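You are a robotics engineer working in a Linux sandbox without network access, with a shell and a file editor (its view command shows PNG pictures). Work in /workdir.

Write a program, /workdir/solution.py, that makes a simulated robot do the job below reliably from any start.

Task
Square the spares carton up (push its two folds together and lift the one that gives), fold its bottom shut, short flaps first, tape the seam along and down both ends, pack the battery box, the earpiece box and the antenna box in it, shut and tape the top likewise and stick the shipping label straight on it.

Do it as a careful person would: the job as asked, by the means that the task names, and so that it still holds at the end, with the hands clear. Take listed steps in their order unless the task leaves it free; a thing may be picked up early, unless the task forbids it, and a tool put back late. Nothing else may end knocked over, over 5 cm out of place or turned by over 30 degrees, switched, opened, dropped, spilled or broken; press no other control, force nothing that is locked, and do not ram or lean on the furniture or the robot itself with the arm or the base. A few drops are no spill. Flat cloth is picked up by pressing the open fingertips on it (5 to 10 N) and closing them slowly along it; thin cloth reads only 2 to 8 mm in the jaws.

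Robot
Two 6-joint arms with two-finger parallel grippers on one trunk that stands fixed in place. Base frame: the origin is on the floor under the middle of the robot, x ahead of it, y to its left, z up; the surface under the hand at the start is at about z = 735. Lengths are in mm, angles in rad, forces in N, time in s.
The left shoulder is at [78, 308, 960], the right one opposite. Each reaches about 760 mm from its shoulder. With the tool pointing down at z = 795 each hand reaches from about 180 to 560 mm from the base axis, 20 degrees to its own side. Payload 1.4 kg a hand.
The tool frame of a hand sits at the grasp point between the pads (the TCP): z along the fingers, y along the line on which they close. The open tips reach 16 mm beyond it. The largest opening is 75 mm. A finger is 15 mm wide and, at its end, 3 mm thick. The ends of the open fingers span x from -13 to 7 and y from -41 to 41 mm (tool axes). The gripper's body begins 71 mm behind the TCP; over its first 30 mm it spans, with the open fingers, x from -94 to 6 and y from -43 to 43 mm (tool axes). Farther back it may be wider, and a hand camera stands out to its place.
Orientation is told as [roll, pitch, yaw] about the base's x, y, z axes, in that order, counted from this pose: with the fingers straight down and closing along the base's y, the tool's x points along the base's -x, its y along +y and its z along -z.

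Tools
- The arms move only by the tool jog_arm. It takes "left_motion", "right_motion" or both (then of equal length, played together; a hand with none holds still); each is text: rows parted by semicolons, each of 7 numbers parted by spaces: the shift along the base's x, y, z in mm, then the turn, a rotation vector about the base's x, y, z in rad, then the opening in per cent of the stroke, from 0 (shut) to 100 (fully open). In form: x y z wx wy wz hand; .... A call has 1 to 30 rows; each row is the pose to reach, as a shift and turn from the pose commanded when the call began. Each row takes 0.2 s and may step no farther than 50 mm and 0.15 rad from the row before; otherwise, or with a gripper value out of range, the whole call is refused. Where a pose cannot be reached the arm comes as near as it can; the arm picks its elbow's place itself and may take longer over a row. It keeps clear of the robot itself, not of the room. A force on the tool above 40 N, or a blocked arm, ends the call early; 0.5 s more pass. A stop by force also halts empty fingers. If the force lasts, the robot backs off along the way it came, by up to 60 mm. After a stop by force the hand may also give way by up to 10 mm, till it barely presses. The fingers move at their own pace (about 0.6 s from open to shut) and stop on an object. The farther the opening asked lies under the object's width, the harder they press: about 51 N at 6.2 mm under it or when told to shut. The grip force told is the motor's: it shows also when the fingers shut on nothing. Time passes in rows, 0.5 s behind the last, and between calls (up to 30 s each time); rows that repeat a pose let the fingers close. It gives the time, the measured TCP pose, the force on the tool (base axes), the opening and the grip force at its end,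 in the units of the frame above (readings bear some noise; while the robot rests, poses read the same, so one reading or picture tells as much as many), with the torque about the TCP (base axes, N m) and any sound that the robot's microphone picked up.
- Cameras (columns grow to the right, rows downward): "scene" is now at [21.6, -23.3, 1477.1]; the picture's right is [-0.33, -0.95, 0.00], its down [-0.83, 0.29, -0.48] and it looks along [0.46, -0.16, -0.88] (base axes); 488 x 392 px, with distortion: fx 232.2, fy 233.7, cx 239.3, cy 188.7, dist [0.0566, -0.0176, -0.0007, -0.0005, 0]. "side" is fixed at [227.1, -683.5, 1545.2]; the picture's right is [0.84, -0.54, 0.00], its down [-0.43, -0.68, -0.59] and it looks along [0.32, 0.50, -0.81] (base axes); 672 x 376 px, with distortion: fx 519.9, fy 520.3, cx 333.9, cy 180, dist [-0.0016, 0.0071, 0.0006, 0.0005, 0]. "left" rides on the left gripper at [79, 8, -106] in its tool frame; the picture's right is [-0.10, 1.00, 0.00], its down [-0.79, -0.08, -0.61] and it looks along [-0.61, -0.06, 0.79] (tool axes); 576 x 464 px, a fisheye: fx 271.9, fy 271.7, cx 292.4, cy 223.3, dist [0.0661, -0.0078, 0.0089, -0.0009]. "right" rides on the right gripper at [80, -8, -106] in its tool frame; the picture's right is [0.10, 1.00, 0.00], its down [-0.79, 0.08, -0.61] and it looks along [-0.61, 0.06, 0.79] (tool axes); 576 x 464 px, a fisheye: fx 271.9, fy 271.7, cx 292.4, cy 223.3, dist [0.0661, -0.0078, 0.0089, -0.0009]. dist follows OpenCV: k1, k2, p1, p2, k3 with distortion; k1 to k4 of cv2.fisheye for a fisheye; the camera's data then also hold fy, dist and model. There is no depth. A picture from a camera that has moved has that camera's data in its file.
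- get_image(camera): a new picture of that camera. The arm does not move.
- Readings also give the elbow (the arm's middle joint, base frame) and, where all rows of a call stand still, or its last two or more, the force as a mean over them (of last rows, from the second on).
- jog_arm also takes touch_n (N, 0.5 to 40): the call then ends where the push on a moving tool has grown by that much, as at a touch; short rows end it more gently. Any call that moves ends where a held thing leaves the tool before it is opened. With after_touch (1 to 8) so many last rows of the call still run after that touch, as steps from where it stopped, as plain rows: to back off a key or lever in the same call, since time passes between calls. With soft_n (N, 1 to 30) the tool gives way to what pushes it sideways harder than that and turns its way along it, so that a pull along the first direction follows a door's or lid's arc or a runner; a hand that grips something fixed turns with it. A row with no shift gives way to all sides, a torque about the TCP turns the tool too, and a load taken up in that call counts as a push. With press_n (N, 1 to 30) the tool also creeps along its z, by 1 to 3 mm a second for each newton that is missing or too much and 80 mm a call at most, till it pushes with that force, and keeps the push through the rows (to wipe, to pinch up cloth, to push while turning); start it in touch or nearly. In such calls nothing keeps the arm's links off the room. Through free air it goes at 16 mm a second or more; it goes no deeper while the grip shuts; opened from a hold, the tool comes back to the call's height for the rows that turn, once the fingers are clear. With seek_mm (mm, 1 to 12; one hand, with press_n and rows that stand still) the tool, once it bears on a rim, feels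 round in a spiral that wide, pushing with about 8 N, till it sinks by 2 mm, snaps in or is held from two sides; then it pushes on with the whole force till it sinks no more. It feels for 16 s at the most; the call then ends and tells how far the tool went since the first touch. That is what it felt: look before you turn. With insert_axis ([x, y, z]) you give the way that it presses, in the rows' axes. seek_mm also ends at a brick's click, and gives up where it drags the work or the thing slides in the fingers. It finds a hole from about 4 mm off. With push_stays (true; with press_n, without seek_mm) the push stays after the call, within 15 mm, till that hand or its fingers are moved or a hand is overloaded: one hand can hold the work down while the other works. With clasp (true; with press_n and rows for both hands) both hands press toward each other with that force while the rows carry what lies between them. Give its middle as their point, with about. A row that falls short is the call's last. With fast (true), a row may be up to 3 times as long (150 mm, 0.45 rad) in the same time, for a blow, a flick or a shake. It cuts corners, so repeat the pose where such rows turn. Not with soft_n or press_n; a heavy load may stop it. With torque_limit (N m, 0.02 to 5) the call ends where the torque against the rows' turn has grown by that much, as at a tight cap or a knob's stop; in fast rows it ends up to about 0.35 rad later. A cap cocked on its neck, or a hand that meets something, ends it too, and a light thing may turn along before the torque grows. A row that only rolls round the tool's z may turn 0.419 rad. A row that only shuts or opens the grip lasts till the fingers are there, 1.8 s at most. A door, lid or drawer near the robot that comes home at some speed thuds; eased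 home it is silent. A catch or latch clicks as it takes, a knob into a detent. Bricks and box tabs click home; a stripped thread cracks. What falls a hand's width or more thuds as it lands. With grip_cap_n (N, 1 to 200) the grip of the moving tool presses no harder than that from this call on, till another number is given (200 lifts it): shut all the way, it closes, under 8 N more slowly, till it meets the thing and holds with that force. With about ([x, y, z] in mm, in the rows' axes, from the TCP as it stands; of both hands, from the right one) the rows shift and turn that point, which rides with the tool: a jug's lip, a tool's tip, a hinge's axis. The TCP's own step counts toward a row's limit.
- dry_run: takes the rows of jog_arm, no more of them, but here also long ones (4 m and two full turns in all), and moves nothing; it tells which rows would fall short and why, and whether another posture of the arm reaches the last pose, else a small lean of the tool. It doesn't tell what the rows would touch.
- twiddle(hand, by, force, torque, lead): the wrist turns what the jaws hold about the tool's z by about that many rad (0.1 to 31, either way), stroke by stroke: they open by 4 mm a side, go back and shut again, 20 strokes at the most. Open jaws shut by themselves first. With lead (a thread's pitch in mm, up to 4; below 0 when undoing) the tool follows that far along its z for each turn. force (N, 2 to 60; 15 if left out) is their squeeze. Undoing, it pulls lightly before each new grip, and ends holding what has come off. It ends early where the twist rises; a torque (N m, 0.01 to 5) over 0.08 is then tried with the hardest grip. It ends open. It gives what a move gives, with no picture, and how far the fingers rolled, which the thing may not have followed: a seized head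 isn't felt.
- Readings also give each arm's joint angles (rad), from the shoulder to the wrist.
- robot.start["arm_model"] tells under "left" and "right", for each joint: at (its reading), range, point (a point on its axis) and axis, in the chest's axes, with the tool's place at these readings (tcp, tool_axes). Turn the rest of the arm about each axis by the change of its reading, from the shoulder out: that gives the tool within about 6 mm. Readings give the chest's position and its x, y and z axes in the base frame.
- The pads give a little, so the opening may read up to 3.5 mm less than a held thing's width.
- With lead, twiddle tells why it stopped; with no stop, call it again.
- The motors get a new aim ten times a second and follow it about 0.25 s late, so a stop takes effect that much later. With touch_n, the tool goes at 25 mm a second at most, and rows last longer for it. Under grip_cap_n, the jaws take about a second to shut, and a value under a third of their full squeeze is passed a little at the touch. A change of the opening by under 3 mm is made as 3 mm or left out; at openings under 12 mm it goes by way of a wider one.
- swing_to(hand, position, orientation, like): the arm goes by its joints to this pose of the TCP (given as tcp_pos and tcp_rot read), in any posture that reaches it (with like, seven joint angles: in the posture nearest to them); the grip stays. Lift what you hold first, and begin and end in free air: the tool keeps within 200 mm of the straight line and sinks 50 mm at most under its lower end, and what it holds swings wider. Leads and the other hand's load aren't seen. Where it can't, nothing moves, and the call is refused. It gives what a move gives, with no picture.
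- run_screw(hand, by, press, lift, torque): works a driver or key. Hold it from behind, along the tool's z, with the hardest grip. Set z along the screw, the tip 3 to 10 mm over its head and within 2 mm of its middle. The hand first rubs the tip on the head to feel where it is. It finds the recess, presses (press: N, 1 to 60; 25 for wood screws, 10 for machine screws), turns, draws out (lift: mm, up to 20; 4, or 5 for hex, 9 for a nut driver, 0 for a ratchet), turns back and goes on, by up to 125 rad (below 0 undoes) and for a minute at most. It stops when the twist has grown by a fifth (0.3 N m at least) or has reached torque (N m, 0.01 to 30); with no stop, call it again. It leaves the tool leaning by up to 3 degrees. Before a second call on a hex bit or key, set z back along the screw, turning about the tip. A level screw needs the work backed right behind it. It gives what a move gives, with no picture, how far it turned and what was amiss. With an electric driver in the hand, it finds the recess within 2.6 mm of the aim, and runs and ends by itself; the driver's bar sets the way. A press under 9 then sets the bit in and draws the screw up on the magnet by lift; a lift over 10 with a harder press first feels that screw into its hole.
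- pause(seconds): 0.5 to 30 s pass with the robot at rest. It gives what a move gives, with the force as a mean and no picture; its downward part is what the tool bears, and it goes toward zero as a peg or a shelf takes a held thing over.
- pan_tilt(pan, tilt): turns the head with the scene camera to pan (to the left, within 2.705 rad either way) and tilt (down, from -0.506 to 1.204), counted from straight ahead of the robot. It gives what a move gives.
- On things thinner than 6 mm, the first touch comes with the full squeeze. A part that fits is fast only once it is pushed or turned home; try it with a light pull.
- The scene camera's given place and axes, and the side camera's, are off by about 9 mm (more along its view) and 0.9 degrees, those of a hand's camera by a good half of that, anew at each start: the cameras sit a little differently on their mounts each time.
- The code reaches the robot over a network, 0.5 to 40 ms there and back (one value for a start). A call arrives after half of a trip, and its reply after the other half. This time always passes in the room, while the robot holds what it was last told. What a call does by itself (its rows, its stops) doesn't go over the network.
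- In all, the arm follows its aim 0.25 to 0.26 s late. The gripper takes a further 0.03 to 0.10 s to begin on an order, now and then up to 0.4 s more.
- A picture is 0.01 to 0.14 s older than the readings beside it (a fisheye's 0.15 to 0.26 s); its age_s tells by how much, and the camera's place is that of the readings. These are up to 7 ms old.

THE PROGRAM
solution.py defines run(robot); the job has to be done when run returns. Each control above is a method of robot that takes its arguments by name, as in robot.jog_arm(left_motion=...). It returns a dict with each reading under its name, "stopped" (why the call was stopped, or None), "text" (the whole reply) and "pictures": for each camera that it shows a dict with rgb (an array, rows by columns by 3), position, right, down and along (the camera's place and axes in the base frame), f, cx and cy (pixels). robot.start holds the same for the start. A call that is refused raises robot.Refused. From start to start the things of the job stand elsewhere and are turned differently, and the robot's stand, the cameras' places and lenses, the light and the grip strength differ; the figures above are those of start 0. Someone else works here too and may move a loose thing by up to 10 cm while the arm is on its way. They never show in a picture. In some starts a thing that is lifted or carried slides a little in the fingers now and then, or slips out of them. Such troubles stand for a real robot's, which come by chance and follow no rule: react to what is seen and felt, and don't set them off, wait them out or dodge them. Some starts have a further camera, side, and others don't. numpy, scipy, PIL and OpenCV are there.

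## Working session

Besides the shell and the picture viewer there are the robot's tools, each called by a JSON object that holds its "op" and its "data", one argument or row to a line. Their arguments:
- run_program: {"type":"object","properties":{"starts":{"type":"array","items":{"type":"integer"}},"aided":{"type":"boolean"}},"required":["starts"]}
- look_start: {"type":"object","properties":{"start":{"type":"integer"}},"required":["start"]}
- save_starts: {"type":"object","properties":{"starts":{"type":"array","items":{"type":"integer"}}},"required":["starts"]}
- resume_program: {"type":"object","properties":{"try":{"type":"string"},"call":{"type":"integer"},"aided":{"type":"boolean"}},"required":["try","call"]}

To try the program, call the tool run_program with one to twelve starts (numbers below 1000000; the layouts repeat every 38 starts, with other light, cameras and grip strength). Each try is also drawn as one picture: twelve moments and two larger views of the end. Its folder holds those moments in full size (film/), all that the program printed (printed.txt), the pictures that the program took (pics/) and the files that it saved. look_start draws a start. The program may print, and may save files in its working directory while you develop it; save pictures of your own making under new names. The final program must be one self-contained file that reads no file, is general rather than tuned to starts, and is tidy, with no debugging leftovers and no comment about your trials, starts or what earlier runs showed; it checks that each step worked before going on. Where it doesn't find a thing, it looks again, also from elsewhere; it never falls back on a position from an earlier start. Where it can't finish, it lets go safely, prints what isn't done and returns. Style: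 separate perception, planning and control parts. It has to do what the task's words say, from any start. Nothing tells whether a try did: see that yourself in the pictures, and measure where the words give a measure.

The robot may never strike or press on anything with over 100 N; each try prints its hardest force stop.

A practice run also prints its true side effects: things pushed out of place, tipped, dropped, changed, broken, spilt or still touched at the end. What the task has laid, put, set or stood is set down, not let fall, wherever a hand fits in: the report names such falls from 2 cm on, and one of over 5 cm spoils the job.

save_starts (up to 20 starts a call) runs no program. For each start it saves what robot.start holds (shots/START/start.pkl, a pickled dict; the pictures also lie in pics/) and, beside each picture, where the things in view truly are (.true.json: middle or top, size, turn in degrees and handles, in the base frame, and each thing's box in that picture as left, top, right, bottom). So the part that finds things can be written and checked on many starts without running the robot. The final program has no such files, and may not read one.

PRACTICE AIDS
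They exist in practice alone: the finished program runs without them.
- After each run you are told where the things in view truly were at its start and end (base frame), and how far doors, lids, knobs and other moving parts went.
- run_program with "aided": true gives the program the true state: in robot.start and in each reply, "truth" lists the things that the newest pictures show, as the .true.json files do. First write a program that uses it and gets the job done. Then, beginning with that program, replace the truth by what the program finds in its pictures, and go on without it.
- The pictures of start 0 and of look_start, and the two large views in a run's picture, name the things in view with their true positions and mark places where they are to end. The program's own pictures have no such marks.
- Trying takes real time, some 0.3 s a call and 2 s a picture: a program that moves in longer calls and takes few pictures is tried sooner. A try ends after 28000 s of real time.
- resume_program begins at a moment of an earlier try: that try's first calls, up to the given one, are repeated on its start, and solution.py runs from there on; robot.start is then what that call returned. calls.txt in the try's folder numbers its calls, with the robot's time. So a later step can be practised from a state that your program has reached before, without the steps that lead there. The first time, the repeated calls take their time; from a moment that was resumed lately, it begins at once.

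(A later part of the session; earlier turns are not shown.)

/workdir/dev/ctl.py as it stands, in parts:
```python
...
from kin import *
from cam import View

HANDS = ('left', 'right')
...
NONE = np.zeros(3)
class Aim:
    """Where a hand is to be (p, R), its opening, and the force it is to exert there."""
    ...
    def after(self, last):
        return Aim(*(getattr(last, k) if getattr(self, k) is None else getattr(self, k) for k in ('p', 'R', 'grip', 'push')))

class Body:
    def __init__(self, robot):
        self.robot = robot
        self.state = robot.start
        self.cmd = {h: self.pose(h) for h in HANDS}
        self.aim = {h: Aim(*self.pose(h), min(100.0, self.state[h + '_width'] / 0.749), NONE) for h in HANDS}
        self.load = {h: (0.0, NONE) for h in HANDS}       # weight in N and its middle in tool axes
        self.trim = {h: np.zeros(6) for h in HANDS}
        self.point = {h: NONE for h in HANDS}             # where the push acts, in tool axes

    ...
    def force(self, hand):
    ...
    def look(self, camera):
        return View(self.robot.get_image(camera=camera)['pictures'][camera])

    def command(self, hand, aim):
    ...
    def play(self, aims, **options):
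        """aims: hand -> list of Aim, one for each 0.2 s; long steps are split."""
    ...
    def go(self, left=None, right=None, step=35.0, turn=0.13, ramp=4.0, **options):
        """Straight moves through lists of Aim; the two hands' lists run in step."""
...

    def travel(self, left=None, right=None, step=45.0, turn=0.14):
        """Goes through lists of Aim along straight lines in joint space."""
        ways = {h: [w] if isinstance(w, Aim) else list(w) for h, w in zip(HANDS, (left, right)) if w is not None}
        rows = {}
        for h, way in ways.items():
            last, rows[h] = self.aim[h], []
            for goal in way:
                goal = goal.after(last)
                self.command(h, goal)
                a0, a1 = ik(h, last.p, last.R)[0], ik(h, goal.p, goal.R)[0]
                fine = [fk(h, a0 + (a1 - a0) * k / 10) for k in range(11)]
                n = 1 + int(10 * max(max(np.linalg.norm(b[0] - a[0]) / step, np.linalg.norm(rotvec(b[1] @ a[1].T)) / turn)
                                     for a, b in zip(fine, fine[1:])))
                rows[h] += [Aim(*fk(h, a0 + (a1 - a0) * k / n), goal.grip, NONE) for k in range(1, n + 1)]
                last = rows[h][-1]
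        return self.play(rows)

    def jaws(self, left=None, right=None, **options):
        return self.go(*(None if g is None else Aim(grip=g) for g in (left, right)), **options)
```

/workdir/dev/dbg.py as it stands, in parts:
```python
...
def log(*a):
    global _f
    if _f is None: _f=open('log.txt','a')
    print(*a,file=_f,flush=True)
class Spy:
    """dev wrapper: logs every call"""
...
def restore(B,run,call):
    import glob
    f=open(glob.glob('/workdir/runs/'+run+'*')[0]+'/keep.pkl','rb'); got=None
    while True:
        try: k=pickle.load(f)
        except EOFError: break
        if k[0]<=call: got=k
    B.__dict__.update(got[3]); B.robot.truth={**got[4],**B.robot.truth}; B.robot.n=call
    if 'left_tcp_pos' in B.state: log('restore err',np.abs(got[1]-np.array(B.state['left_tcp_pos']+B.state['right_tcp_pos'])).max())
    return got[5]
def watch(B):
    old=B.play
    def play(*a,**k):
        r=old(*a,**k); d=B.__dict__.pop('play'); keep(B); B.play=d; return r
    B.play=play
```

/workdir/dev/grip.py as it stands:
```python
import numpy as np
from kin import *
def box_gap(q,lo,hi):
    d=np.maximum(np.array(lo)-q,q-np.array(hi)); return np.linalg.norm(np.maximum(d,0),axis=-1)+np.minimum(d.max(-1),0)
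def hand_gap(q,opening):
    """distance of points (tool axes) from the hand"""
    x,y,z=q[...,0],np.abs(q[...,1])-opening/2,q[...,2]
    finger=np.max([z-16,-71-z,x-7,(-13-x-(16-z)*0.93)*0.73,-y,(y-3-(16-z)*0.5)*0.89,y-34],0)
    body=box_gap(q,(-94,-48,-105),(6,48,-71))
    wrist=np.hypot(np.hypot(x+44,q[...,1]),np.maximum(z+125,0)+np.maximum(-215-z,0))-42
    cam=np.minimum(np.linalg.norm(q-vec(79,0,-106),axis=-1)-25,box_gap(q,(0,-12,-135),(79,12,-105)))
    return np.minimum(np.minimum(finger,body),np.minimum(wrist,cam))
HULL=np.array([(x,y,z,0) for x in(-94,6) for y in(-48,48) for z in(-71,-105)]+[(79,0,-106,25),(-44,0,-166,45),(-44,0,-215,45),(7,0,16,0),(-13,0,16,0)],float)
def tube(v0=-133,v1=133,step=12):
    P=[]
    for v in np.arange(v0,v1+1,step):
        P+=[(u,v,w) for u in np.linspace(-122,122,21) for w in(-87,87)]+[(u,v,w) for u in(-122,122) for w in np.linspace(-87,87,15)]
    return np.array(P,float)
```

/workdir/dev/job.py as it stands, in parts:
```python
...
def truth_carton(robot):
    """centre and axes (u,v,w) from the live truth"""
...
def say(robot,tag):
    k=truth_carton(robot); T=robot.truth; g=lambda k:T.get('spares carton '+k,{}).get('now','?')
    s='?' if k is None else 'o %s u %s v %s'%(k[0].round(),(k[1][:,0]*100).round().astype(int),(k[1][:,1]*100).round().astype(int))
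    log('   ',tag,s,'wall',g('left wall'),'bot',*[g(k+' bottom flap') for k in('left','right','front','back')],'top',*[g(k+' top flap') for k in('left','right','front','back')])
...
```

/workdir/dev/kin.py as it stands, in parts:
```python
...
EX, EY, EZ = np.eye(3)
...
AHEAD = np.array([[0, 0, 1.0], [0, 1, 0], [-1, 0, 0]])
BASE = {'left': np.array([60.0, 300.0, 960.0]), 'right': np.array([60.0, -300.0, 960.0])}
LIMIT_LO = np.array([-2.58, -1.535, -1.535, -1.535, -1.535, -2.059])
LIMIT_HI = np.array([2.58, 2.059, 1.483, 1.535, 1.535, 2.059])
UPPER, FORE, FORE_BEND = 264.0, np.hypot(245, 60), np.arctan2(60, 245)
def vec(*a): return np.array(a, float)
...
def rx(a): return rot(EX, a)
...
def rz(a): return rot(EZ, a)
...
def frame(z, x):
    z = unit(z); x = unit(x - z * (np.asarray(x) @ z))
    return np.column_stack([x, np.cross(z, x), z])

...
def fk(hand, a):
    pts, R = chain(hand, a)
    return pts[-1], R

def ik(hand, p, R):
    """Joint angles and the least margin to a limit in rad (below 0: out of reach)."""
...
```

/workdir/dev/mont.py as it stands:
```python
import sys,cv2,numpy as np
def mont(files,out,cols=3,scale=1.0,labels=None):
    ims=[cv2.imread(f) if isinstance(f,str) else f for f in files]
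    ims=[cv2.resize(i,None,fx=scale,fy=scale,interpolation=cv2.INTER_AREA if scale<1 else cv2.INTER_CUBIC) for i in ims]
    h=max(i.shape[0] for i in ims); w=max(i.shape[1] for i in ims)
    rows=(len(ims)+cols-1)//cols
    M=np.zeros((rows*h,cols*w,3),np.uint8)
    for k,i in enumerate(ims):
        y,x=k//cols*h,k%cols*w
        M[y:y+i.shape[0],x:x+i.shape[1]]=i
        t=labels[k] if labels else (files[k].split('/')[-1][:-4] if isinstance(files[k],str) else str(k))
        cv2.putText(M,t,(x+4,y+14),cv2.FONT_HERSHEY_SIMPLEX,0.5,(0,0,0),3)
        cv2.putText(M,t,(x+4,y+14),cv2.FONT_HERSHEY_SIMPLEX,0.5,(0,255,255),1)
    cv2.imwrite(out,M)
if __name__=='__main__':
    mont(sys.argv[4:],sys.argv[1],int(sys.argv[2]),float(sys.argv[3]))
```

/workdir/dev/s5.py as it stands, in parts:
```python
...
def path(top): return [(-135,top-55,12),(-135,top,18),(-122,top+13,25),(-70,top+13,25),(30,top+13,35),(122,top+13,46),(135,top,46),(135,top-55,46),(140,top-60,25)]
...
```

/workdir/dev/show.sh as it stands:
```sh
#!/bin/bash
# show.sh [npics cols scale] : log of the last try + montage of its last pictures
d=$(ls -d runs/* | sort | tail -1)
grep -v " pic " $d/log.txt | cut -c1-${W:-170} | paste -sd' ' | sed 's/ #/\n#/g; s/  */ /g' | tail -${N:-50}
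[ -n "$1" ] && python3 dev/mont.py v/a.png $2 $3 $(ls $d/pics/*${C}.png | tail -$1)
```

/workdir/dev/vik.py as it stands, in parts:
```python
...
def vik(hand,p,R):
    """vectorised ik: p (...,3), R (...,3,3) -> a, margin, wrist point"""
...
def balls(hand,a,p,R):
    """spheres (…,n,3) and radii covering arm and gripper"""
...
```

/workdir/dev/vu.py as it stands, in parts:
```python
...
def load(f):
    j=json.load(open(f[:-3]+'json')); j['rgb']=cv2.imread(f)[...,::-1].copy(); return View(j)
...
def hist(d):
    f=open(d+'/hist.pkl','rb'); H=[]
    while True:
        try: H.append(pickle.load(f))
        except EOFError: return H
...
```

```bash
cd /workdir; cat > dev/s7.py <<'E'
from vik import *
from grip import *
np.set_printoptions(precision=2,suppress=True,linewidth=220)
d=np.radians
def pose(s,t,roll,f,yaw,a,x,y):
    z=np.cos(d(t))*EY-np.sin(d(t))*EX
    R=frame(z,roll*np.cross(EZ,z)); F=rx(d(f))
    p=vec(s,-48,87)+F@vec(0,-68,0)
    C=rz(d(yaw))@rx(-d(a)); c=vec(x,y,735+133*np.sin(d(a))+89*np.cos(d(a)))
    return c+C@p,C@F@R
for hand in('right','left'):
 for (x0,y0),(x1,y1) in(((450,-90),(470,-130)),((520,-160),(490,-190)),((430,-150),(450,-190))):
  out=[]
  for s in(-35,0,35):
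   for t in(-40,-20,0,20,40):
    for roll in(1,-1):
     for fe in (15,30):
      m=[]
      for a,f,yaw in((0,-40,-90),(20,-30,-85),(40,-15,-75),(60,0,-65),(75,fe/2,-55),(90,fe,-45),(90,fe,-35)):
        p,R=pose(s,t,roll,f,yaw,a,x0+(x1-x0)*a/90,y0+(y1-y0)*a/90); m.append(vik(hand,p,R)[1])
      out.append((min(m),s,t,roll,fe,np.array(m)))
  out.sort(key=lambda o:-o[0])
  for o in out[:3]: print(hand,x0,o[1:])
E
cd dev; python3 s7.py
```

```text
right 450 (-35, -20, -1, 30, array([0.56, 0.41, 0.44, 0.48, 0.59, 0.4 , 0.24]))
right 450 (-35, -20, -1, 15, array([0.56, 0.41, 0.44, 0.48, 0.44, 0.4 , 0.23]))
right 450 (0, -20, -1, 30, array([0.62, 0.52, 0.53, 0.55, 0.51, 0.33, 0.16]))
right 520 (0, 0, 1, 30, array([0.23, 0.36, 0.58, 0.54, 0.51, 0.55, 0.43]))
right 520 (35, 0, 1, 30, array([0.32, 0.45, 0.66, 0.48, 0.36, 0.34, 0.18]))
right 520 (-35, -40, -1, 30, array([0.3 , 0.2 , 0.35, 0.51, 0.55, 0.35, 0.17]))
right 430 (-35, 20, 1, 30, array([0.18, 0.34, 0.59, 0.55, 0.48, 0.46, 0.29]))
right 430 (35, 0, 1, 30, array([0.18, 0.39, 0.63, 0.58, 0.6 , 0.64, 0.53]))
right 430 (0, 20, 1, 30, array([0.29, 0.45, 0.69, 0.48, 0.39, 0.34, 0.15]))
left 450 (-35, -40, 1, 30, array([0.81, 1.2 , 0.76, 0.43, 0.4 , 0.44, 0.3 ]))
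left 450 (-35, -40, 1, 15, array([0.81, 1.2 , 0.76, 0.43, 0.28, 0.33, 0.33]))
left 450 (0, -40, 1, 30, array([0.94, 1.13, 0.5 , 0.14, 0.1 , 0.12, 0.  ]))
left 520 (-35, -40, 1, 30, array([ 1.05,  0.62,  0.09, -0.18, -0.18, -0.11, -0.26]))
left 520 (-35, -40, 1, 15, array([ 1.05,  0.62,  0.09, -0.18, -0.28, -0.18, -0.19]))
left 520 (0, -40, 1, 30, array([ 1.07,  0.36, -0.19, -0.48, -0.49, -0.43, -0.56]))
left 430 (-35, -40, 1, 15, array([ 1.  ,  1.04,  0.45,  0.12, -0.01,  0.05,  0.03]))
left 430 (-35, -40, 1, 30, array([ 1.  ,  1.04,  0.45,  0.12,  0.08,  0.09, -0.08]))
left 430 (0, -40, 1, 15, array([ 1.16,  0.77,  0.16, -0.17, -0.31, -0.26, -0.27]))
```

```bash
cd /workdir; sed -n 1,9p dev/s7.py > dev/s8.py; cat >> dev/s8.py <<'E'
for hand,s,t,roll in(('right',0,-20,-1),('right',-20,-30,-1),('right',0,-10,-1),('left',-35,-40,1),('left',-20,-30,1)):
  print(hand,s,t,[np.round(vik(hand,*pose(s,t,roll,f,-90,0,450,-90))[1],2) for f in(0,-10,-20,-30,-40)], np.degrees(vik(hand,*pose(s,t,roll,-20,-90,0,450,-90))[0]).round(), pose(s,t,roll,-20,-90,0,450,-90)[1][:,[0,2]].T.ravel())
E
cd dev; python3 s8.py; cd ..; tail -5 runs/022*/log.txt | cut -c1-200; sed -n 42,45p runs/022*/calls.txt | cut -c1-100
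```

```text
[-0.1 -0.1  0.3]
#43 t61 pause {'seconds': 10.0}  
    later carton [449.0, -88.0, 737.0] -90.0 0 wall 90.9 90.9 bot LRFB [1.3, -0.0, 0.3, 0.0] top [1.3, -0.0, 0.5, -1.2]
#44 pic side
#45 pic scene
42 50.3 s jog_arm
43 60.9 s pause
44 60.9 s get_image
45 60.9 s get_imageTraceback (most recent call last):
  File "/workdir/dev/s8.py", line 11, in <module>
    print(hand,s,t,[np.round(vik(hand,*pose(s,t,roll,f,-90,0,450,-90))[1],2) for f in(0,-10,-20,-30,-40)], np.degrees(vik(hand,*pose(s,t,roll,-20,-90,0,450,-90))[0]).round(), pose(s,t,roll,-20,-90,0,450,-90)[1][:,[0,2]].T.ravel())
                             ~~~^^^^^^^^^^^^^^^^^^^^^^^^^^^^^^^^^^^^^^
TypeError: Value after * must be an iterable, not NoneType
```

```bash
cd /workdir; sed -n 1,10p dev/s7.py > dev/s8.py; cat >> dev/s8.py <<'E'
for hand,s,t,roll in(('right',0,-20,-1),('right',-20,-30,-1),('right',0,-10,-1),('left',-35,-40,1),('left',-20,-30,1)):
  print(hand,s,t,np.array([vik(hand,*pose(s,t,roll,f,-90,0,450,-90))[1] for f in(0,-10,-20,-30,-40)]), np.degrees(vik(hand,*pose(s,t,roll,-20,-90,0,450,-90))[0]).round(), pose(s,t,roll,-20,-90,0,450,-90)[1][:,[0,2]].T.ravel())
E
cd dev; python3 s8.py; cd ..; grep -v pic runs/022*/log.txt | grep "^#" | tail -5 | cut -c1-200
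```

```text
right 0 -20 [-0.19  0.11  0.3   0.46  0.62] [ 65.  23.  27.  28.  71. -20.] [-0.32 -0.94  0.12  0.88 -0.34 -0.32]
right -20 -30 [-2.53  0.12  0.29  0.34  0.28] [65. 40.  1. 69. 72. 11.] [-0.47 -0.87  0.17  0.81 -0.5  -0.3 ]
right 0 -10 [-0.29  0.08  0.39  0.55  0.71] [ 65.  13.  42.  -0.  66. -41.] [-0.16 -0.98  0.06  0.93 -0.17 -0.34]
left -35 -40 [-0.29  0.08  0.47  0.68  0.81] [-65.  16.  52. -52. -22.  70.] [ 0.6   0.77 -0.22  0.72 -0.64 -0.26]
left -20 -30 [-0.32  0.09  0.49  0.86  1.01] [-69.  20.  42. -41. -36.  67.] [ 0.47  0.87 -0.17  0.81 -0.5  -0.3 ]
#39 t47   R [ 443 -196  894] F[ 3  1 -1] w0.0  
#40 t48   R [ 444 -228  897] F[2 0 0] w0.0  
#41 t49   R [ 443 -258  897] F[-2  0 -1] w0.0  
#42 t50   R [ 444 -287  889] F[-2  0 -1] w0.0  
#43 t61 pause {'seconds': 10.0}  
```

```bash
cd /workdir; cat > solution.py <<'E'
import sys
sys.path.insert(0,'/workdir/dev')
from job import *
d=np.radians
def pose(f,yaw,a,x,y,s=0,t=-20,roll=-1,dz=0,ft=None):
    z=np.cos(d(t))*EY-np.sin(d(t))*EX
    R=frame(z,roll*np.cross(EZ,z)); F=rx(d(f))
    p=vec(s,-48,87)+F@vec(0,-66,0)
    C=rz(d(yaw))@rx(-d(a)); c=vec(x,y,735+133*np.sin(d(a))+89*np.cos(d(a))+dz)
    return c+C@p,C@rx(d(f if ft is None else ft))@R
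def run(robot):
    robot=Spy(robot); B=Body(robot); restore(B,'022',43); watch(B)
    B.look('scene'); say(robot,'start'); log(B.pose('left')[0])
    p,R=pose(0,-90,0,449,-87,ft=-20)
    B.go(right=Aim(B.aim['right'].p+vec(0,-20,60)))
    B.travel(right=[Aim(p-70*R[:,2]+20*EZ,R,70)])
    B.go(right=[Aim(p-40*R[:,2]-10*EZ),Aim(p)],step=15)
    B.look('right'); B.look('scene'); say(robot,'in')
    B.go(right=[Aim(grip=25)]*3+[Aim(*pose(f,-90,0,449,-87,ft=-20),g) for f,g in((-5,18),(-10,12),(-15,6),(-20,0),(-20,0),(-20,0))])
    B.look('right'); B.look('scene'); say(robot,'pinched')
    for a,f,yaw,push in((10,-20,-90,.3),(20,-20,-85,.3),(40,-15,-75,.3),(60,0,-65,0),(75,15,-55,-.5),(90,25,-45,-1.5),(90,25,-35,-1)):
        B.go(right=Aim(*pose(f,yaw,a,449+21*a/90,-87-43*a/90),push=push*EZ),step=12,turn=0.05)
        B.look('scene'); say(robot,a); log(B.force('right'))
    B.go(right=[Aim(grip=30,push=NONE)]*3)
    p,R=B.aim['right'].p,B.aim['right'].R
    B.go(right=Aim(p-50*R[:,2]+20*EZ),step=15)
    B.look('scene'); B.look('side'); say(robot,'end')
E
python3 dev/fake.py 022 43 | tail -3
```

```text
fake ok
```

{"op": "resume_program", "data": {
  "try": "022_start14",
  "call": 43,
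  "aided": true
}}

```text
start 14: the program ran to its end; ended at 84 s after 27 calls; force stops 0; side effects: none; picture: runs/026_start14/film.png
truly, at the start (base frame, mm): spares carton middle [450.0, -95.0, 737.0], turned -90.0 degrees; battery box middle [361.0, 78.0, 749.0], turned -26.0 degrees; spares carton inside top [405.0, -95.0, 823.0], turned -90.0 degrees; earpiece box middle [301.0, 179.0, 751.0], turned 46.0 degrees; antenna box middle [401.0, 253.0, 748.0], turned -83.0 degrees; shipping label middle [600.0, 150.0, 810.0], turned -90.0 degrees; spares carton front bottom flap middle [356.0, -95.0, 737.0], turned to 0.0 degrees (shut 90.0, open 0.0); spares carton left bottom flap middle [360.0, -60.0, 744.0], turned to 0.0 degrees (shut 90.0, open 0.0); spares carton back bottom flap middle [356.0, -265.0, 747.0], turned to 0.0 degrees (shut 90.0, open 0.0); spares carton left wall middle [450.0, -60.0, 744.0], turned to 2.0 degrees (shut 90.0, open 0.0); spares carton right bottom flap middle [360.0, -300.0, 740.0], turned to -0.0 degrees (shut 90.0, open 0.0); spares carton back wall middle [450.0, -265.0, 747.0], turned to 178.0 degrees (shut 90.0, open 0.0); spares carton right wall middle [450.0, -300.0, 740.0], turned to 2.0 degrees (shut 90.0, open 0.0); label feeder middle [626.0, 150.0, 772.0], turned -90.0 degrees; spares carton left top flap middle [540.0, -60.0, 744.0], turned to 0.0 degrees (shut 90.0, open 0.0); spares carton front top flap middle [544.0, -95.0, 737.0], turned to 0.0 degrees (shut 90.0, open 0.0)
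truly, at the end (base frame, mm): spares carton middle [471.0, -99.0, 737.0], turned -102.0 degrees; battery box middle [359.0, 94.0, 749.0], turned -15.0 degrees; earpiece box middle [301.0, 179.0, 751.0], turned 46.0 degrees; antenna box middle [401.0, 253.0, 748.0], turned -83.0 degrees; shipping label middle [600.0, 150.0, 810.0], turned -90.0 degrees; spares carton back wall middle [471.0, -100.0, 910.0], turned to 90.4 degrees (shut 90.0, open 0.0); spares carton back top flap middle [562.0, -120.0, 911.0], turned to -1.1 degrees (shut 90.0, open 0.0); spares carton back bottom flap middle [379.0, -80.0, 909.0], turned to 1.6 degrees (shut 90.0, open 0.0); spares carton left bottom flap middle [409.0, 38.0, 824.0], turned to 1.3 degrees (shut 90.0, open 0.0); spares carton left wall middle [497.0, 19.0, 824.0], turned to 89.6 degrees (shut 90.0, open 0.0); spares carton right wall middle [445.0, -219.0, 824.0], turned to 89.6 degrees (shut 90.0, open 0.0); spares carton left top flap middle [584.0, -1.0, 824.0], turned to 1.3 degrees (shut 90.0, open 0.0); label feeder middle [626.0, 150.0, 772.0], turned -90.0 degrees; spares carton right top flap middle [532.0, -238.0, 823.0], turned to -0.0 degrees (shut 90.0, open 0.0); spares carton right bottom flap middle [357.0, -200.0, 823.0], turned to -0.0 degrees (shut 90.0, open 0.0); spares carton front top flap middle [562.0, -119.0, 737.0], turned to 0.5 degrees (shut 90.0, open 0.0)
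truly, parts that move: spares carton front bottom flap turns from 90 (shut) to 0 (open) degrees: 0 at the start, 0 to 0.4 on the way, 0.4 at the end; spares carton left bottom flap turns from 90 (shut) to 0 (open) degrees: 0 at the start, 0 to 1.3 on the way, 1.3 at the end; spares carton back bottom flap turns from 90 (shut) to 0 (open) degrees: 0 at the start, 0 to 11.1 on the way, 1.6 at the end; spares carton left wall turns from 90 (shut) to 0 (open) degrees: 2 at the start, 2 to 93.1 on the way, 89.6 at the end; spares carton right bottom flap turns from 90 (shut) to 0 (open) degrees: -0 at the start, -0 to -0 on the way, -0 at the end; spares carton back wall turns from 90 (shut) to 0 (open) degrees: 178 at the start, 86.9 to 178 on the way, 90.4 at the end; spares carton right wall turns from 90 (shut) to 0 (open) degrees: 2 at the start, 2 to 93.1 on the way, 89.6 at the end; spares carton left top flap turns from 90 (shut) to 0 (open) degrees: 0 at the start, 0 to 1.3 on the way, 1.3 at the end
```

```bash
cd /workdir; W=190 C=scene dev/show.sh 9 3 0.8
```

```text
restore err 0.40000000000009095 start o [449. -87. 824.] u [ -1 -100 0] v [100 -1 0] wall 90.9 bot 1.3 -0.0 0.3 0.0 top 1.3 -0.0 0.5 -1.2 [446.3 163.5 943.1]
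#45 t62 R [ 442 -305 946] F[-4 1 -2] w0.0 
#46 t66 R [272 -63 954] F[-1 -3 1] w52.0 
#47 t68 R [335 -86 927] F[-2 2 3] w51.8 in o [ 466. -100. 824.] u [-21 -98 0] v [ 98 -21 0] wall 89.5 bot 1.3 -0.0 0.4 11.1 top 1.3 -0.0 0.5 -1.1
#50 t71 R [338 -87 932] F[-1 1 0] w0.0 pinched o [ 471. -100. 824.] u [-21 -98 0] v [ 98 -21 0] wall 89.6 bot 1.3 -0.0 0.4 1.6 top 1.3 -0.0 0.5 -1.1
#53 t72 R [362 -91 971] F[-1 2 -2] w0.0 10 o [ 471. -100. 824.] u [-21 -98 0] v [ 98 -21 0] wall 89.6 bot 1.3 -0.0 0.4 1.6 top 1.3 -0.0 0.5 -1.1 [-0.8 0. 0.3]
#55 t74 R [ 388 -101 1004] F[0 3 0] w0.0 20 o [ 471. -100. 824.] u [-21 -98 0] v [ 98 -21 0] wall 89.6 bot 1.3 -0.0 0.4 1.6 top 1.3 -0.0 0.5 -1.1 [-0.3 -0.2 0. ]
#57 t76 R [ 440 -112 1043] F[-3 -4 -2] w0.0 40 o [ 471. -100. 824.] u [-21 -98 0] v [ 98 -21 0] wall 89.6 bot 1.3 -0.0 0.4 1.6 top 1.3 -0.0 0.5 -1.1 [ 0. -0.1 -0.2]
#59 t77 R [ 479 -108 1038] F[-2 -1 -2] w0.0 60 o [ 471. -100. 824.] u [-21 -98 0] v [ 98 -21 0] wall 89.6 bot 1.3 -0.0 0.4 1.6 top 1.3 -0.0 0.5 -1.1 [-0. -0. -0.3]
#61 t78 R [ 496 -100 1008] F[-3 -1 -2] w0.0 75 o [ 471. -100. 824.] u [-21 -98 0] v [ 98 -21 0] wall 89.6 bot 1.3 -0.0 0.4 1.6 top 1.3 -0.0 0.5 -1.1 [-0. 0.2 0.3]
#63 t80 R [507 -89 970] F[1 1 1] w0.0 90 o [ 471. -100. 824.] u [-21 -98 0] v [ 98 -21 0] wall 89.6 bot 1.3 -0.0 0.4 1.6 top 1.3 -0.0 0.5 -1.1 [ 0.6 -0.2 -0.8]
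#65 t81 R [499 -81 967] F[-4 -5 -1] w0.0 90 o [ 471. -100. 824.] u [-21 -98 0] v [ 98 -21 0] wall 89.6 bot 1.3 -0.0 0.4 1.6 top 1.3 -0.0 0.5 -1.1 [-0. 0. 0.2]
#67 t82 R [503 -81 971] F[ 0 -1 1] w22.1 
#68 t84 R [ 478 -88 1034] F[ 0 -1 -1] w22.1 end o [ 471. -100. 824.] u [-21 -98 0] v [ 98 -21 0] wall 89.6 bot 1.3 -0.0 0.4 1.6 top 1.3 -0.0 0.5 -1.1
```

View /workdir/v/a.png

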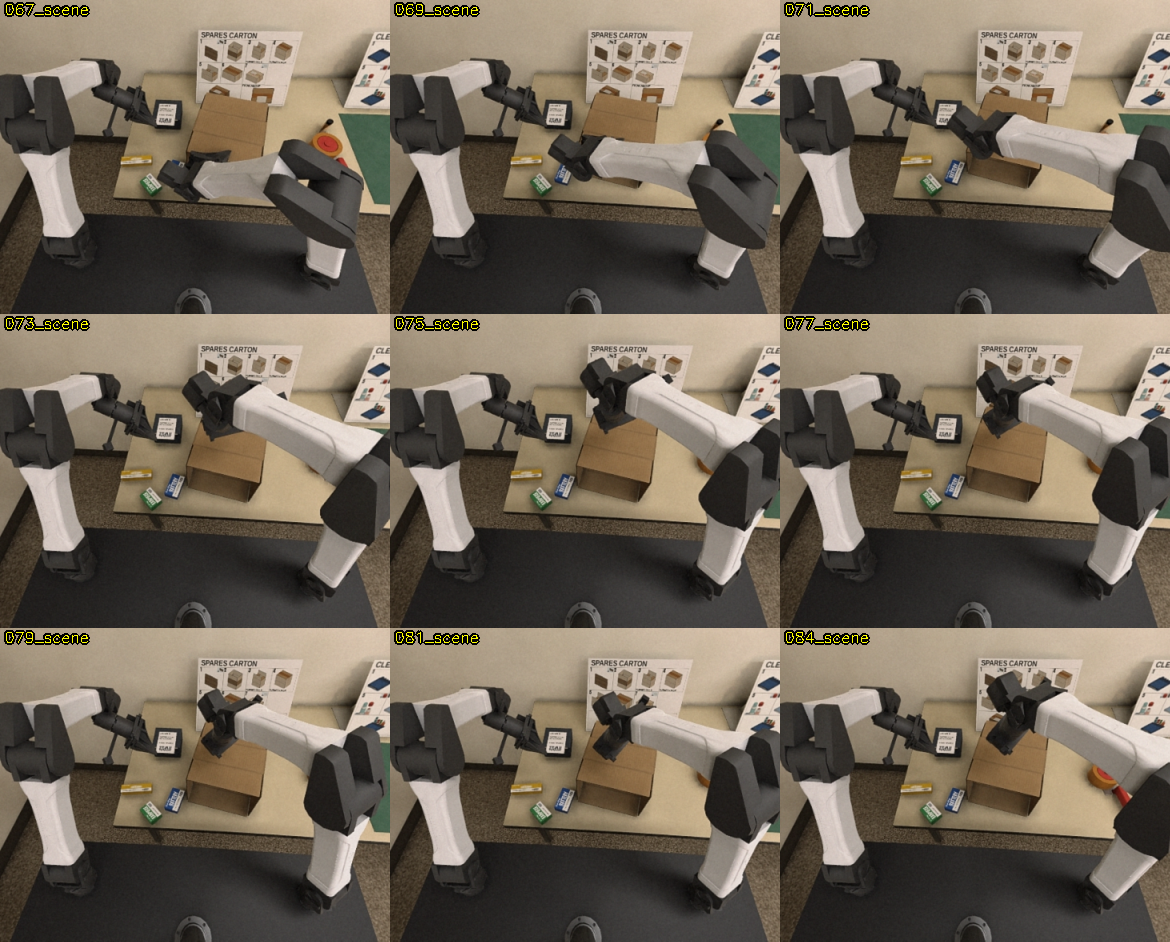

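```bash
cd /workdir; python3 dev/mont.py v/a.png 2 0.8 runs/026*/pics/*right.png runs/026*/film/0[89]*.png; ls runs/026*/film; python3 - <<'E'
import sys; sys.path.insert(0,'dev')
import pickle,glob
f=open(glob.glob('runs/026*/hist.pkl')[0],'rb')
for i in range(4):
    n,name,kw,r=pickle.load(f)
    if n in(3,4,46,47): print(n,kw,r['right_tcp_rot'],r['right_joint angles'])
E
```

```text
00_50s.png
01_61s.png
02_66s.png
03_68s.png
04_71s.png
05_72s.png
06_76s.png
07_77s.png
08_78s.png
09_80s.png
10_84s.png
11_84s.png
46 {'right_motion': '-7.69 19.37 -10.69 -0.0764 0.0498 0.0465 70.0; -16.47 37.21 -20.08 -0.1582 0.0916 0.0949 70.0; -26.00 53.52 -28.10 -0.2447 0.1246 0.1449 70.0; -35.98 68.38 -34.73 -0.3352 0.1485 0.1963 70.0; -46.12 81.93 -39.93 -0.4291 0.1628 0.2487 70.0; -56.19 94.37 -43.71 -0.5257 0.1670 0.3020 70.0; -66.00 105.92 -46.08 -0.6241 0.1608 0.3559 70.0; -75.44 116.85 -47.05 -0.7236 0.1438 0.4100 70.0; -84.46 127.45 -46.68 -0.8233 0.1158 0.4641 70.0; -93.07 137.99 -45.01 -0.9223 0.0765 0.5180 70.0; -101.37 148.75 -42.11 -1.0197 0.0258 0.5714 70.0; -109.52 159.98 -38.07 -1.1145 -0.0364 0.6239 70.0; -117.73 171.87 -32.97 -1.2056 -0.1102 0.6752 70.0; -126.28 184.59 -26.94 -1.2921 -0.1954 0.7252 70.0; -135.48 198.20 -20.08 -1.3729 -0.2921 0.7734 70.0; -145.67 212.73 -12.51 -1.4469 -0.4000 0.8196 70.0; -157.21 228.11 -4.36 -1.5129 -0.5188 0.8634 70.0; -170.45 244.17 4.22 -1.5698 -0.6482 0.9045 70.0'} [-1.239, 0.115, 1.239] [1.337, 0.517, 0.0, 1.784, 1.225, 2.786, 0.284]
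47 {'right_motion': '6.62 -2.57 -9.91 -0.0000 -0.0000 0.0000 70.0; 13.25 -5.13 -19.82 0.0000 -0.0000 0.0000 70.0; 19.87 -7.70 -29.73 0.0000 0.0000 0.0000 70.0; 26.49 -10.26 -39.64 -0.0000 -0.0000 0.0000 70.0; 38.26 -14.82 -40.59 0.0000 -0.0000 0.0000 70.0; 50.04 -19.38 -41.55 -0.0000 -0.0000 0.0000 70.0; 61.81 -23.94 -42.50 0.0000 -0.0000 0.0000 70.0'} [-1.304, 0.135, 1.234] [1.152, 0.454, 0.0, 2.04, 0.48, 2.873, -0.311]
```

View /workdir/v/a.png

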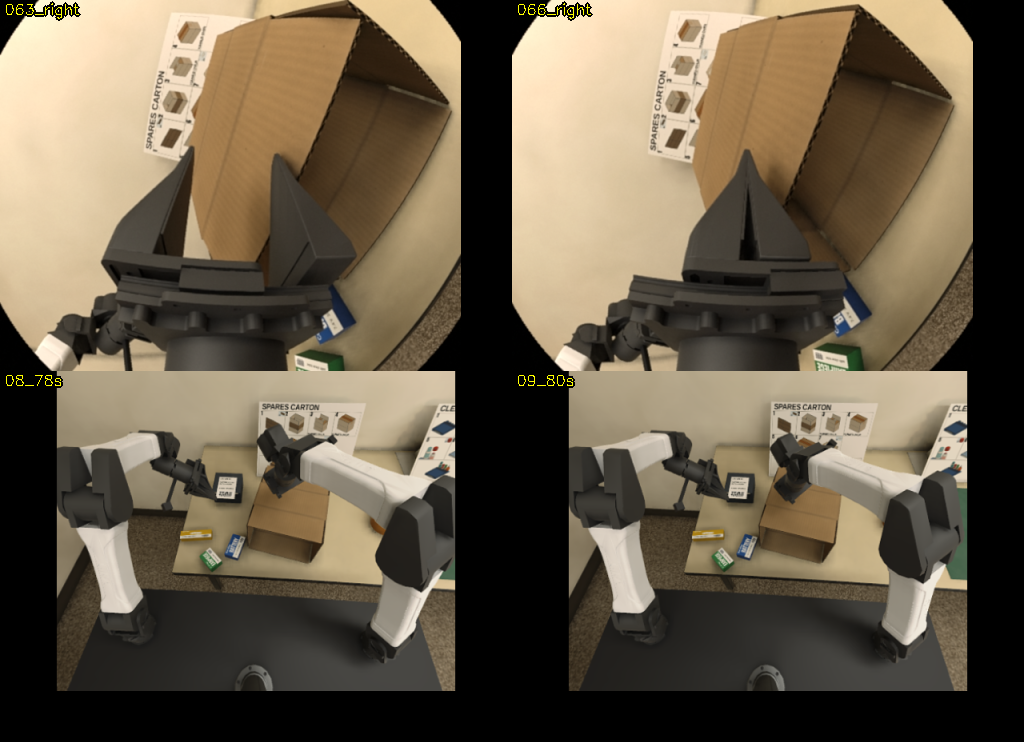

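```bash
cd /workdir; cat > dev/plan.py <<'E'
import numpy as np
from kin import *

def turns(axis, angle):
    """Rotation matrices about a coordinate axis for an array of angles."""
    angle = np.asarray(angle, float)
    R = np.zeros(angle.shape + (3, 3))
    i, j = (axis + 1) % 3, (axis + 2) % 3
    R[..., axis, axis] = 1
    R[..., i, i] = R[..., j, j] = np.cos(angle)
    R[..., j, i] = np.sin(angle)
    R[..., i, j] = -np.sin(angle)
    return R

def links(hand, a):
    """Shoulder, elbow, start of the forearm, wrist and TCP, and the tool's axes, for joint angles (..., 6)."""
    R = turns(2, a[..., 0])
    shoulder = BASE[hand] + R @ vec(20, 0, 0)
    R = R @ turns(1, a[..., 1])
    elbow = shoulder + R @ vec(0, 0, 264)
    R = R @ turns(1, a[..., 2])
    fore, wrist = elbow + R @ vec(40, 0, 55), elbow + R @ vec(245, 0, 60)
    R = R @ turns(1, a[..., 3])
    hub = wrist + R @ vec(74, 0, 0)
    R = R @ turns(2, -a[..., 4]) @ turns(0, a[..., 5])
    return shoulder, elbow, fore, wrist, hub + R @ vec(166.3, 0, -44), R @ AHEAD

def solve(hand, p, R):
    """Joint angles for poses (..., 3), (..., 3, 3), and the least margin to a limit in rad."""
    w = p - 166.3 * R[..., 2] - 44 * R[..., 0] - BASE[hand]
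    a0 = np.arctan2(w[..., 1], w[..., 0])
    M = turns(2, -a0) @ R @ AHEAD.T
    pitch = np.arctan2(-M[..., 2, 0], M[..., 0, 0])
    r, h = np.hypot(w[..., 0], w[..., 1]) - 20 - 74 * np.cos(pitch), w[..., 2] + 74 * np.sin(pitch)
    d = np.hypot(r, h)
    bend = np.arccos(np.clip((d * d - UPPER ** 2 - FORE ** 2) / (2 * UPPER * FORE), -1, 1))
    a1 = np.arctan2(r, h) - np.arctan2(FORE * np.sin(bend), UPPER + FORE * np.cos(bend))
    a2 = bend - np.pi / 2 + FORE_BEND
    a = np.stack([a0, a1, a2, pitch - a1 - a2, -np.arcsin(np.clip(M[..., 1, 0], -1, 1)),
                  np.arctan2(-M[..., 1, 2], M[..., 1, 1])], -1)
    return a, np.minimum(np.minimum(a - LIMIT_LO, LIMIT_HI - a).min(-1), (UPPER + FORE - 8 - d) / 100)

HAND_BALLS = np.array([(-44, 0, -200, 42), (-44, 0, -150, 42), (-66, 0, -92, 42), (-26, 0, -92, 42),
                       (79, 0, -106, 25), (35, 0, -125, 14)], float)
FINGER_BALLS = np.array([(-3, 2, 9, 8), (-8, 5, -8, 13), (-18, 9, -32, 20), (-34, 12, -58, 26)], float)

def tool_balls(opening, held=None):
    """Balls (x, y, z, radius in tool axes) that cover the hand and what it holds."""
    finger = FINGER_BALLS + vec(0, opening / 2, 0, 0)
    return np.vstack([HAND_BALLS, finger, finger * vec(1, -1, 1, 1)] + ([] if held is None else [held]))

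def arm_balls(hand, a, tool):
    shoulder, elbow, fore, wrist, p, R = links(hand, a)
    arm = [shoulder + (elbow - shoulder) * k for k in (0.3, 0.55, 0.8, 1)] + [fore + (wrist - fore) * k for k in (0, 0.25, 0.5, 0.75, 1)]
    at = np.concatenate([np.stack(arm, -2), p[..., None, :] + tool[:, :3] @ np.swapaxes(R, -1, -2)], -2)
    return at, np.r_[[40] * 4, [37] * 4, 40, tool[:, 3]]

class Block:
    """A box in the room: its middle, its axes and its half sizes."""
    def __init__(self, middle, R, half):
        self.middle, self.R, self.half = np.array(middle, float), R, np.array(half, float)
    def gap(self, pts):
        d = np.abs((pts - self.middle) @ self.R) - self.half
        return np.linalg.norm(np.maximum(d, 0), axis=-1) + np.minimum(d.max(-1), 0)

class Balls:
    def __init__(self, at, radii):
        self.at, self.radii = at, radii
    def gap(self, pts):
        d2 = (pts * pts).sum(-1)[..., None] - 2 * pts @ self.at.T + (self.at * self.at).sum(-1)
        return (np.sqrt(np.maximum(d2, 0)) - self.radii).min(-1)

PLATFORM = Block((-32, 0, 593), np.eye(3), (200, 390, 300))
MAST = Block((0, 0, 1250), np.eye(3), (50, 50, 350))

def clearance(hand, a, tool, obstacles):
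    """The least distance between the arm and the room, or its own hand and upper arm."""
    at, radii = arm_balls(hand, a, tool)
    gaps = [(o.gap(at) - radii).min(-1) for o in obstacles]
    gaps.append((PLATFORM.gap(at[..., 4:, :]) - radii[4:] - 5).min(-1))
    gaps.append((MAST.gap(at) - radii).min(-1))
    own = np.linalg.norm(at[..., :3, None, :] - at[..., None, 10:, :], axis=-1) - 40 - radii[10:]
    foot = np.linalg.norm(at[..., 9:, :] - BASE[hand], axis=-1) - 60 - radii[9:]
    return np.min(gaps + [own.min((-1, -2)), foot.min(-1)], 0)

def route(hand, start, goal, tool, obstacles, margin=25.0, level=None):
    """A short way through joint space that keeps clear; near its ends it may be as close as they are."""
    rng = np.random.default_rng(0)
    ends = np.array([start, goal])
    end_gap = clearance(hand, ends, tool, obstacles) - 3
    end_at = links(hand, ends)[4]

    def rate(ways, steps):
        share = np.linspace(0, 1, steps)[:, None]
        a = (ways[:, :-1, None] * (1 - share) + ways[:, 1:, None] * share).reshape(len(ways), -1, 6)
        p = links(hand, a)[4]
        need = np.minimum(margin, (end_gap + 0.25 * np.linalg.norm(p[..., None, :] - end_at, axis=-1)).min(-1))
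        short = np.maximum(need - clearance(hand, a, tool, obstacles), 0).max(-1)
        length = np.linalg.norm(np.diff(p, axis=1), axis=-1).sum(-1) + 150 * np.linalg.norm(np.diff(a, axis=1), axis=-1).sum(-1)
        return short, length + 300 * short

    way = start + (goal - start) * np.linspace(0, 1, 5)[:, None]
    short, cost = rate(way[None], 12)
    if short[0] == 0:
        return ends
    for spread in (0.5, 0.5, 0.35, 0.25, 0.15, 0.1, 0.06, 0.6, 0.6, 0.4, 0.4, 0.25, 0.15, 0.1, 0.05):
        ways = np.repeat(way[None], 100, 0)
        ways[1:, 1:-1] += spread * (0.6 * rng.normal(size=(99, 1, 6)) + 0.5 * rng.normal(size=(99, 3, 6))) * vec(0.6, 0.7, 0.7, 1, 1, 1)
        ways[:, 1:-1] = np.clip(ways[:, 1:-1], LIMIT_LO + vec(0.1, 0.1, 0.4, 0.1, 0.2, 0.1), LIMIT_HI - vec(0.1, 0.1, 0.1, 0.1, 0.2, 0.1))
        short, cost = rate(ways, 8)
        way, short = ways[cost.argmin()], short[cost.argmin()]
        if short < 2 and spread < 0.07:
            break
    return way if short < 0.5 * margin else None
E
python3 - <<'E'
import re
s=open('/workdir/dev/ctl.py').read()
a=s.index('    def travel('); b=s.index('    def jaws(')
s=s[:a]+'''    def balls(self, hand, grip=None):
        return tool_balls(0.75 * (self.aim[hand].grip if grip is None else grip), self.held[hand])

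    def around(self, hand, without=()):
        """All that this arm has to keep clear of."""
        other = HANDS[hand == 'left']
        things = [b for name, blocks in self.room.items() if name not in without for b in blocks]
        return things + [Balls(*arm_balls(other, self.joints(other), self.balls(other)))]

    def travel(self, hand, goal, step=45.0, turn=0.14, margin=25.0):
        """Takes a hand through free air to an Aim, round what stands in the way."""
        last = self.aim[hand]
        goal = goal.after(last)
        self.command(hand, goal)
        way = route(hand, ik(hand, last.p, last.R)[0], ik(hand, goal.p, goal.R)[0],
                    self.balls(hand, max(last.grip, goal.grip)), self.around(hand), margin)
        if way is None:
            raise RuntimeError('no free way for the %s arm' % hand)
        fine = np.vstack([np.linspace(a, b, 60) for a, b in zip(way, way[1:])])
        p, R = links(hand, fine)[4:]
        used = np.r_[0, np.cumsum(np.maximum(np.linalg.norm(np.diff(p, axis=0), axis=1) / step,
                                             np.linalg.norm(np.diff(R, axis=0), axis=(1, 2)) / 1.414 / turn))]
        marks = np.linspace(0, used[-1], int(used[-1]) + 2)[1:]
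        joints = np.column_stack([np.interp(marks, used, f) for f in fine.T])
        return self.play({hand: [Aim(*fk(hand, a), goal.grip, NONE) for a in joints]})

'''+s[b:]
s=s.replace("from cam import View","from cam import View\nfrom plan import *").replace("        self.trim =","        self.held = {h: None for h in HANDS}\n        self.room = {'table': [Block((700, 0, 700), np.eye(3), (500, 1200, 35))]}\n        self.trim =")
open('/workdir/dev/ctl.py','w').write(s)
E
cat >> dev/job.py <<'E'
d=np.radians
def truth_room(B,robot):
    for t in robot.truth.values():
        if 'carton' not in t['name'] and 'size' in t and 'centre' in t:
            B.room[t['name']]=[Block(t['centre'],rz(d(t.get('yaw',0))),vec(*t['size'])/2)]
    k=truth_carton(robot)
    if k is not None: B.room['carton']=[Block(k[0],k[1],(124,133,89))]
E
python3 - <<'E'
import json,glob
for t in json.load(open(glob.glob('/workdir/shots/14/pics/*scene.true.json')[0]))[:30] if True else []:
    if 'flap' not in t['name'] and 'wall' not in t['name']: print(t)
E
```

```text
Traceback (most recent call last):
  File "<stdin>", line 2, in <module>
KeyError: slice(None, 30, None)
```

```bash
cd /workdir; python3 - <<'E'
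import json,glob
J=json.load(open(glob.glob('/workdir/shots/14/pics/*scene.true.json')[0]))
for k in J:
  if isinstance(J[k],list):
    for t in J[k]:
      if 'flap' not in t['name'] and 'wall' not in t['name']: print({a:b for a,b in t.items() if a!='box'})
E
```

```text
{'name': 'spares carton', 'centre': [450.0, -95.0, 737.0], 'size': [240.0, 101.0, 4.0], 'yaw': -90.0, 'tilt': 0, 'foot_top_z': [735.0, 738.0]}
{'name': 'battery box', 'centre': [361.0, 78.0, 749.0], 'size': [90.0, 52.0, 28.0], 'yaw': -26.0, 'tilt': 0, 'foot_top_z': [735.0, 763.0]}
{'name': 'spares carton inside', 'top': [405.0, -95.0, 823.0], 'size': [228.0, 158.0], 'yaw': -90.0}
{'name': 'earpiece box', 'centre': [301.0, 179.0, 751.0], 'size': [70.0, 50.0, 32.0], 'yaw': 46.0, 'tilt': 0, 'foot_top_z': [735.0, 767.0]}
{'name': 'antenna box', 'centre': [401.0, 253.0, 748.0], 'size': [120.0, 34.0, 26.0], 'yaw': -83.0, 'tilt': 0, 'foot_top_z': [735.0, 761.0]}
{'name': 'shipping label', 'centre': [600.0, 150.0, 810.0], 'size': [76.0, 114.0, 0.0], 'yaw': -90.0, 'tilt': 0, 'foot_top_z': [809.0, 811.0]}
{'name': 'label feeder', 'centre': [626.0, 150.0, 772.0], 'size': [120.0, 118.0, 75.0], 'yaw': -90.0, 'tilt': 0, 'foot_top_z': [735.0, 810.0]}
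```

```bash
cd /workdir; python3 - <<'E'
s=open('solution.py').read()
s=s.replace("""    B.go(right=Aim(B.aim['right'].p+vec(0,-20,60)))
    B.travel(right=[Aim(p-70*R[:,2]+20*EZ,R,70)])
    B.go(right=[Aim(p-40*R[:,2]-10*EZ),Aim(p)],step=15)
""","""    truth_room(B,robot)
    B.travel('right',Aim(p-60*R[:,2]-15*EZ,R,70))
    B.go(right=[Aim(p)],step=15)
""")
open('solution.py','w').write(s)
s=open('dev/dbg.py').read()
s=s.replace("B.__dict__.update(got[3]);","B.__dict__.update(got[3]);")
open('dev/dbg.py','w').write(s)
E
time python3 dev/fake.py 022 43 | tail -3
```

```text
fake ok
real	0m1.201s
user	0m1.179s
sys	0m0.142s
```

{"op": "resume_program", "data": {
  "try": "022_start14",
  "call": 43,
  "aided": true
}}

```text
start 14: the program ran to its end; ended at 83 s after 26 calls; force stops 0; side effects: ship carton back bottom is still touched; picture: runs/027_start14/film.png
truly, at the start (base frame, mm): spares carton middle [450.0, -95.0, 737.0], turned -90.0 degrees; battery box middle [361.0, 78.0, 749.0], turned -26.0 degrees; spares carton inside top [405.0, -95.0, 823.0], turned -90.0 degrees; earpiece box middle [301.0, 179.0, 751.0], turned 46.0 degrees; antenna box middle [401.0, 253.0, 748.0], turned -83.0 degrees; shipping label middle [600.0, 150.0, 810.0], turned -90.0 degrees; spares carton front bottom flap middle [356.0, -95.0, 737.0], turned to 0.0 degrees (shut 90.0, open 0.0); spares carton left bottom flap middle [360.0, -60.0, 744.0], turned to 0.0 degrees (shut 90.0, open 0.0); spares carton back bottom flap middle [356.0, -265.0, 747.0], turned to 0.0 degrees (shut 90.0, open 0.0); spares carton left wall middle [450.0, -60.0, 744.0], turned to 2.0 degrees (shut 90.0, open 0.0); spares carton right bottom flap middle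 [360.0, -300.0, 740.0], turned to -0.0 degrees (shut 90.0, open 0.0); spares carton back wall middle [450.0, -265.0, 747.0], turned to 178.0 degrees (shut 90.0, open 0.0); spares carton right wall middle [450.0, -300.0, 740.0], turned to 2.0 degrees (shut 90.0, open 0.0); label feeder middle [626.0, 150.0, 772.0], turned -90.0 degrees; spares carton left top flap middle [540.0, -60.0, 744.0], turned to 0.0 degrees (shut 90.0, open 0.0); spares carton front top flap middle [544.0, -95.0, 737.0], turned to 0.0 degrees (shut 90.0, open 0.0)
truly, at the end (base frame, mm): spares carton middle [458.0, -140.0, 832.0], turned -39.0 degrees; battery box middle [359.0, 93.0, 749.0], turned -15.0 degrees; spares carton inside top [479.0, -115.0, 924.0], turned -39.0 degrees; earpiece box middle [301.0, 179.0, 751.0], turned 46.0 degrees; antenna box middle [401.0, 253.0, 748.0], turned -83.0 degrees; shipping label middle [600.0, 150.0, 810.0], turned -90.0 degrees; spares carton back bottom flap middle [494.0, -89.0, 1018.0], turned to 1.2 degrees (shut 90.0, open 0.0); spares carton back wall middle [535.0, -39.0, 950.0], turned to 88.4 degrees (shut 90.0, open 0.0); spares carton left bottom flap middle [364.0, -60.0, 957.0], turned to 1.3 degrees (shut 90.0, open 0.0); spares carton right bottom flap middle [551.0, -214.0, 957.0], turned to -0.0 degrees (shut 90.0, open 0.0); spares carton front bottom flap middle [417.0, -190.0, 901.0], turned to 0.3 degrees (shut 90.0, open 0.0); spares carton left top flap middle [441.0, 34.0, 825.0], turned to 0.9 degrees (shut 90.0, open 0.0); spares carton left wall middle [402.0, -12.0, 891.0], turned to 91.6 degrees (shut 90.0, open 0.0); spares carton right wall middle [590.0, -167.0, 891.0], turned to 91.6 degrees (shut 90.0, open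 0.0); spares carton back top flap middle [575.0, 11.0, 882.0], turned to -1.1 degrees (shut 90.0, open 0.0); spares carton right top flap middle [629.0, -120.0, 825.0], turned to -0.0 degrees (shut 90.0, open 0.0)
truly, parts that move: spares carton front bottom flap turns from 90 (shut) to 0 (open) degrees: 0 at the start, 0 to 0.3 on the way, 0.3 at the end; spares carton left bottom flap turns from 90 (shut) to 0 (open) degrees: 0 at the start, 0 to 1.3 on the way, 1.3 at the end; spares carton back bottom flap turns from 90 (shut) to 0 (open) degrees: 0 at the start, -11.1 to 11.4 on the way, 1.2 at the end; spares carton left wall turns from 90 (shut) to 0 (open) degrees: 2 at the start, 2 to 91.6 on the way, 91.6 at the end; spares carton right bottom flap turns from 90 (shut) to 0 (open) degrees: -0 at the start, -0 to -0 on the way, -0 at the end; spares carton back wall turns from 90 (shut) to 0 (open) degrees: 178 at the start, 88.4 to 178 on the way, 88.4 at the end; spares carton right wall turns from 90 (shut) to 0 (open) degrees: 2 at the start, 2 to 91.6 on the way, 91.6 at the end; spares carton left top flap turns from 90 (shut) to 0 (open) degrees: 0 at the start, 0 to 1.3 on the way, 0.9 at the end
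```

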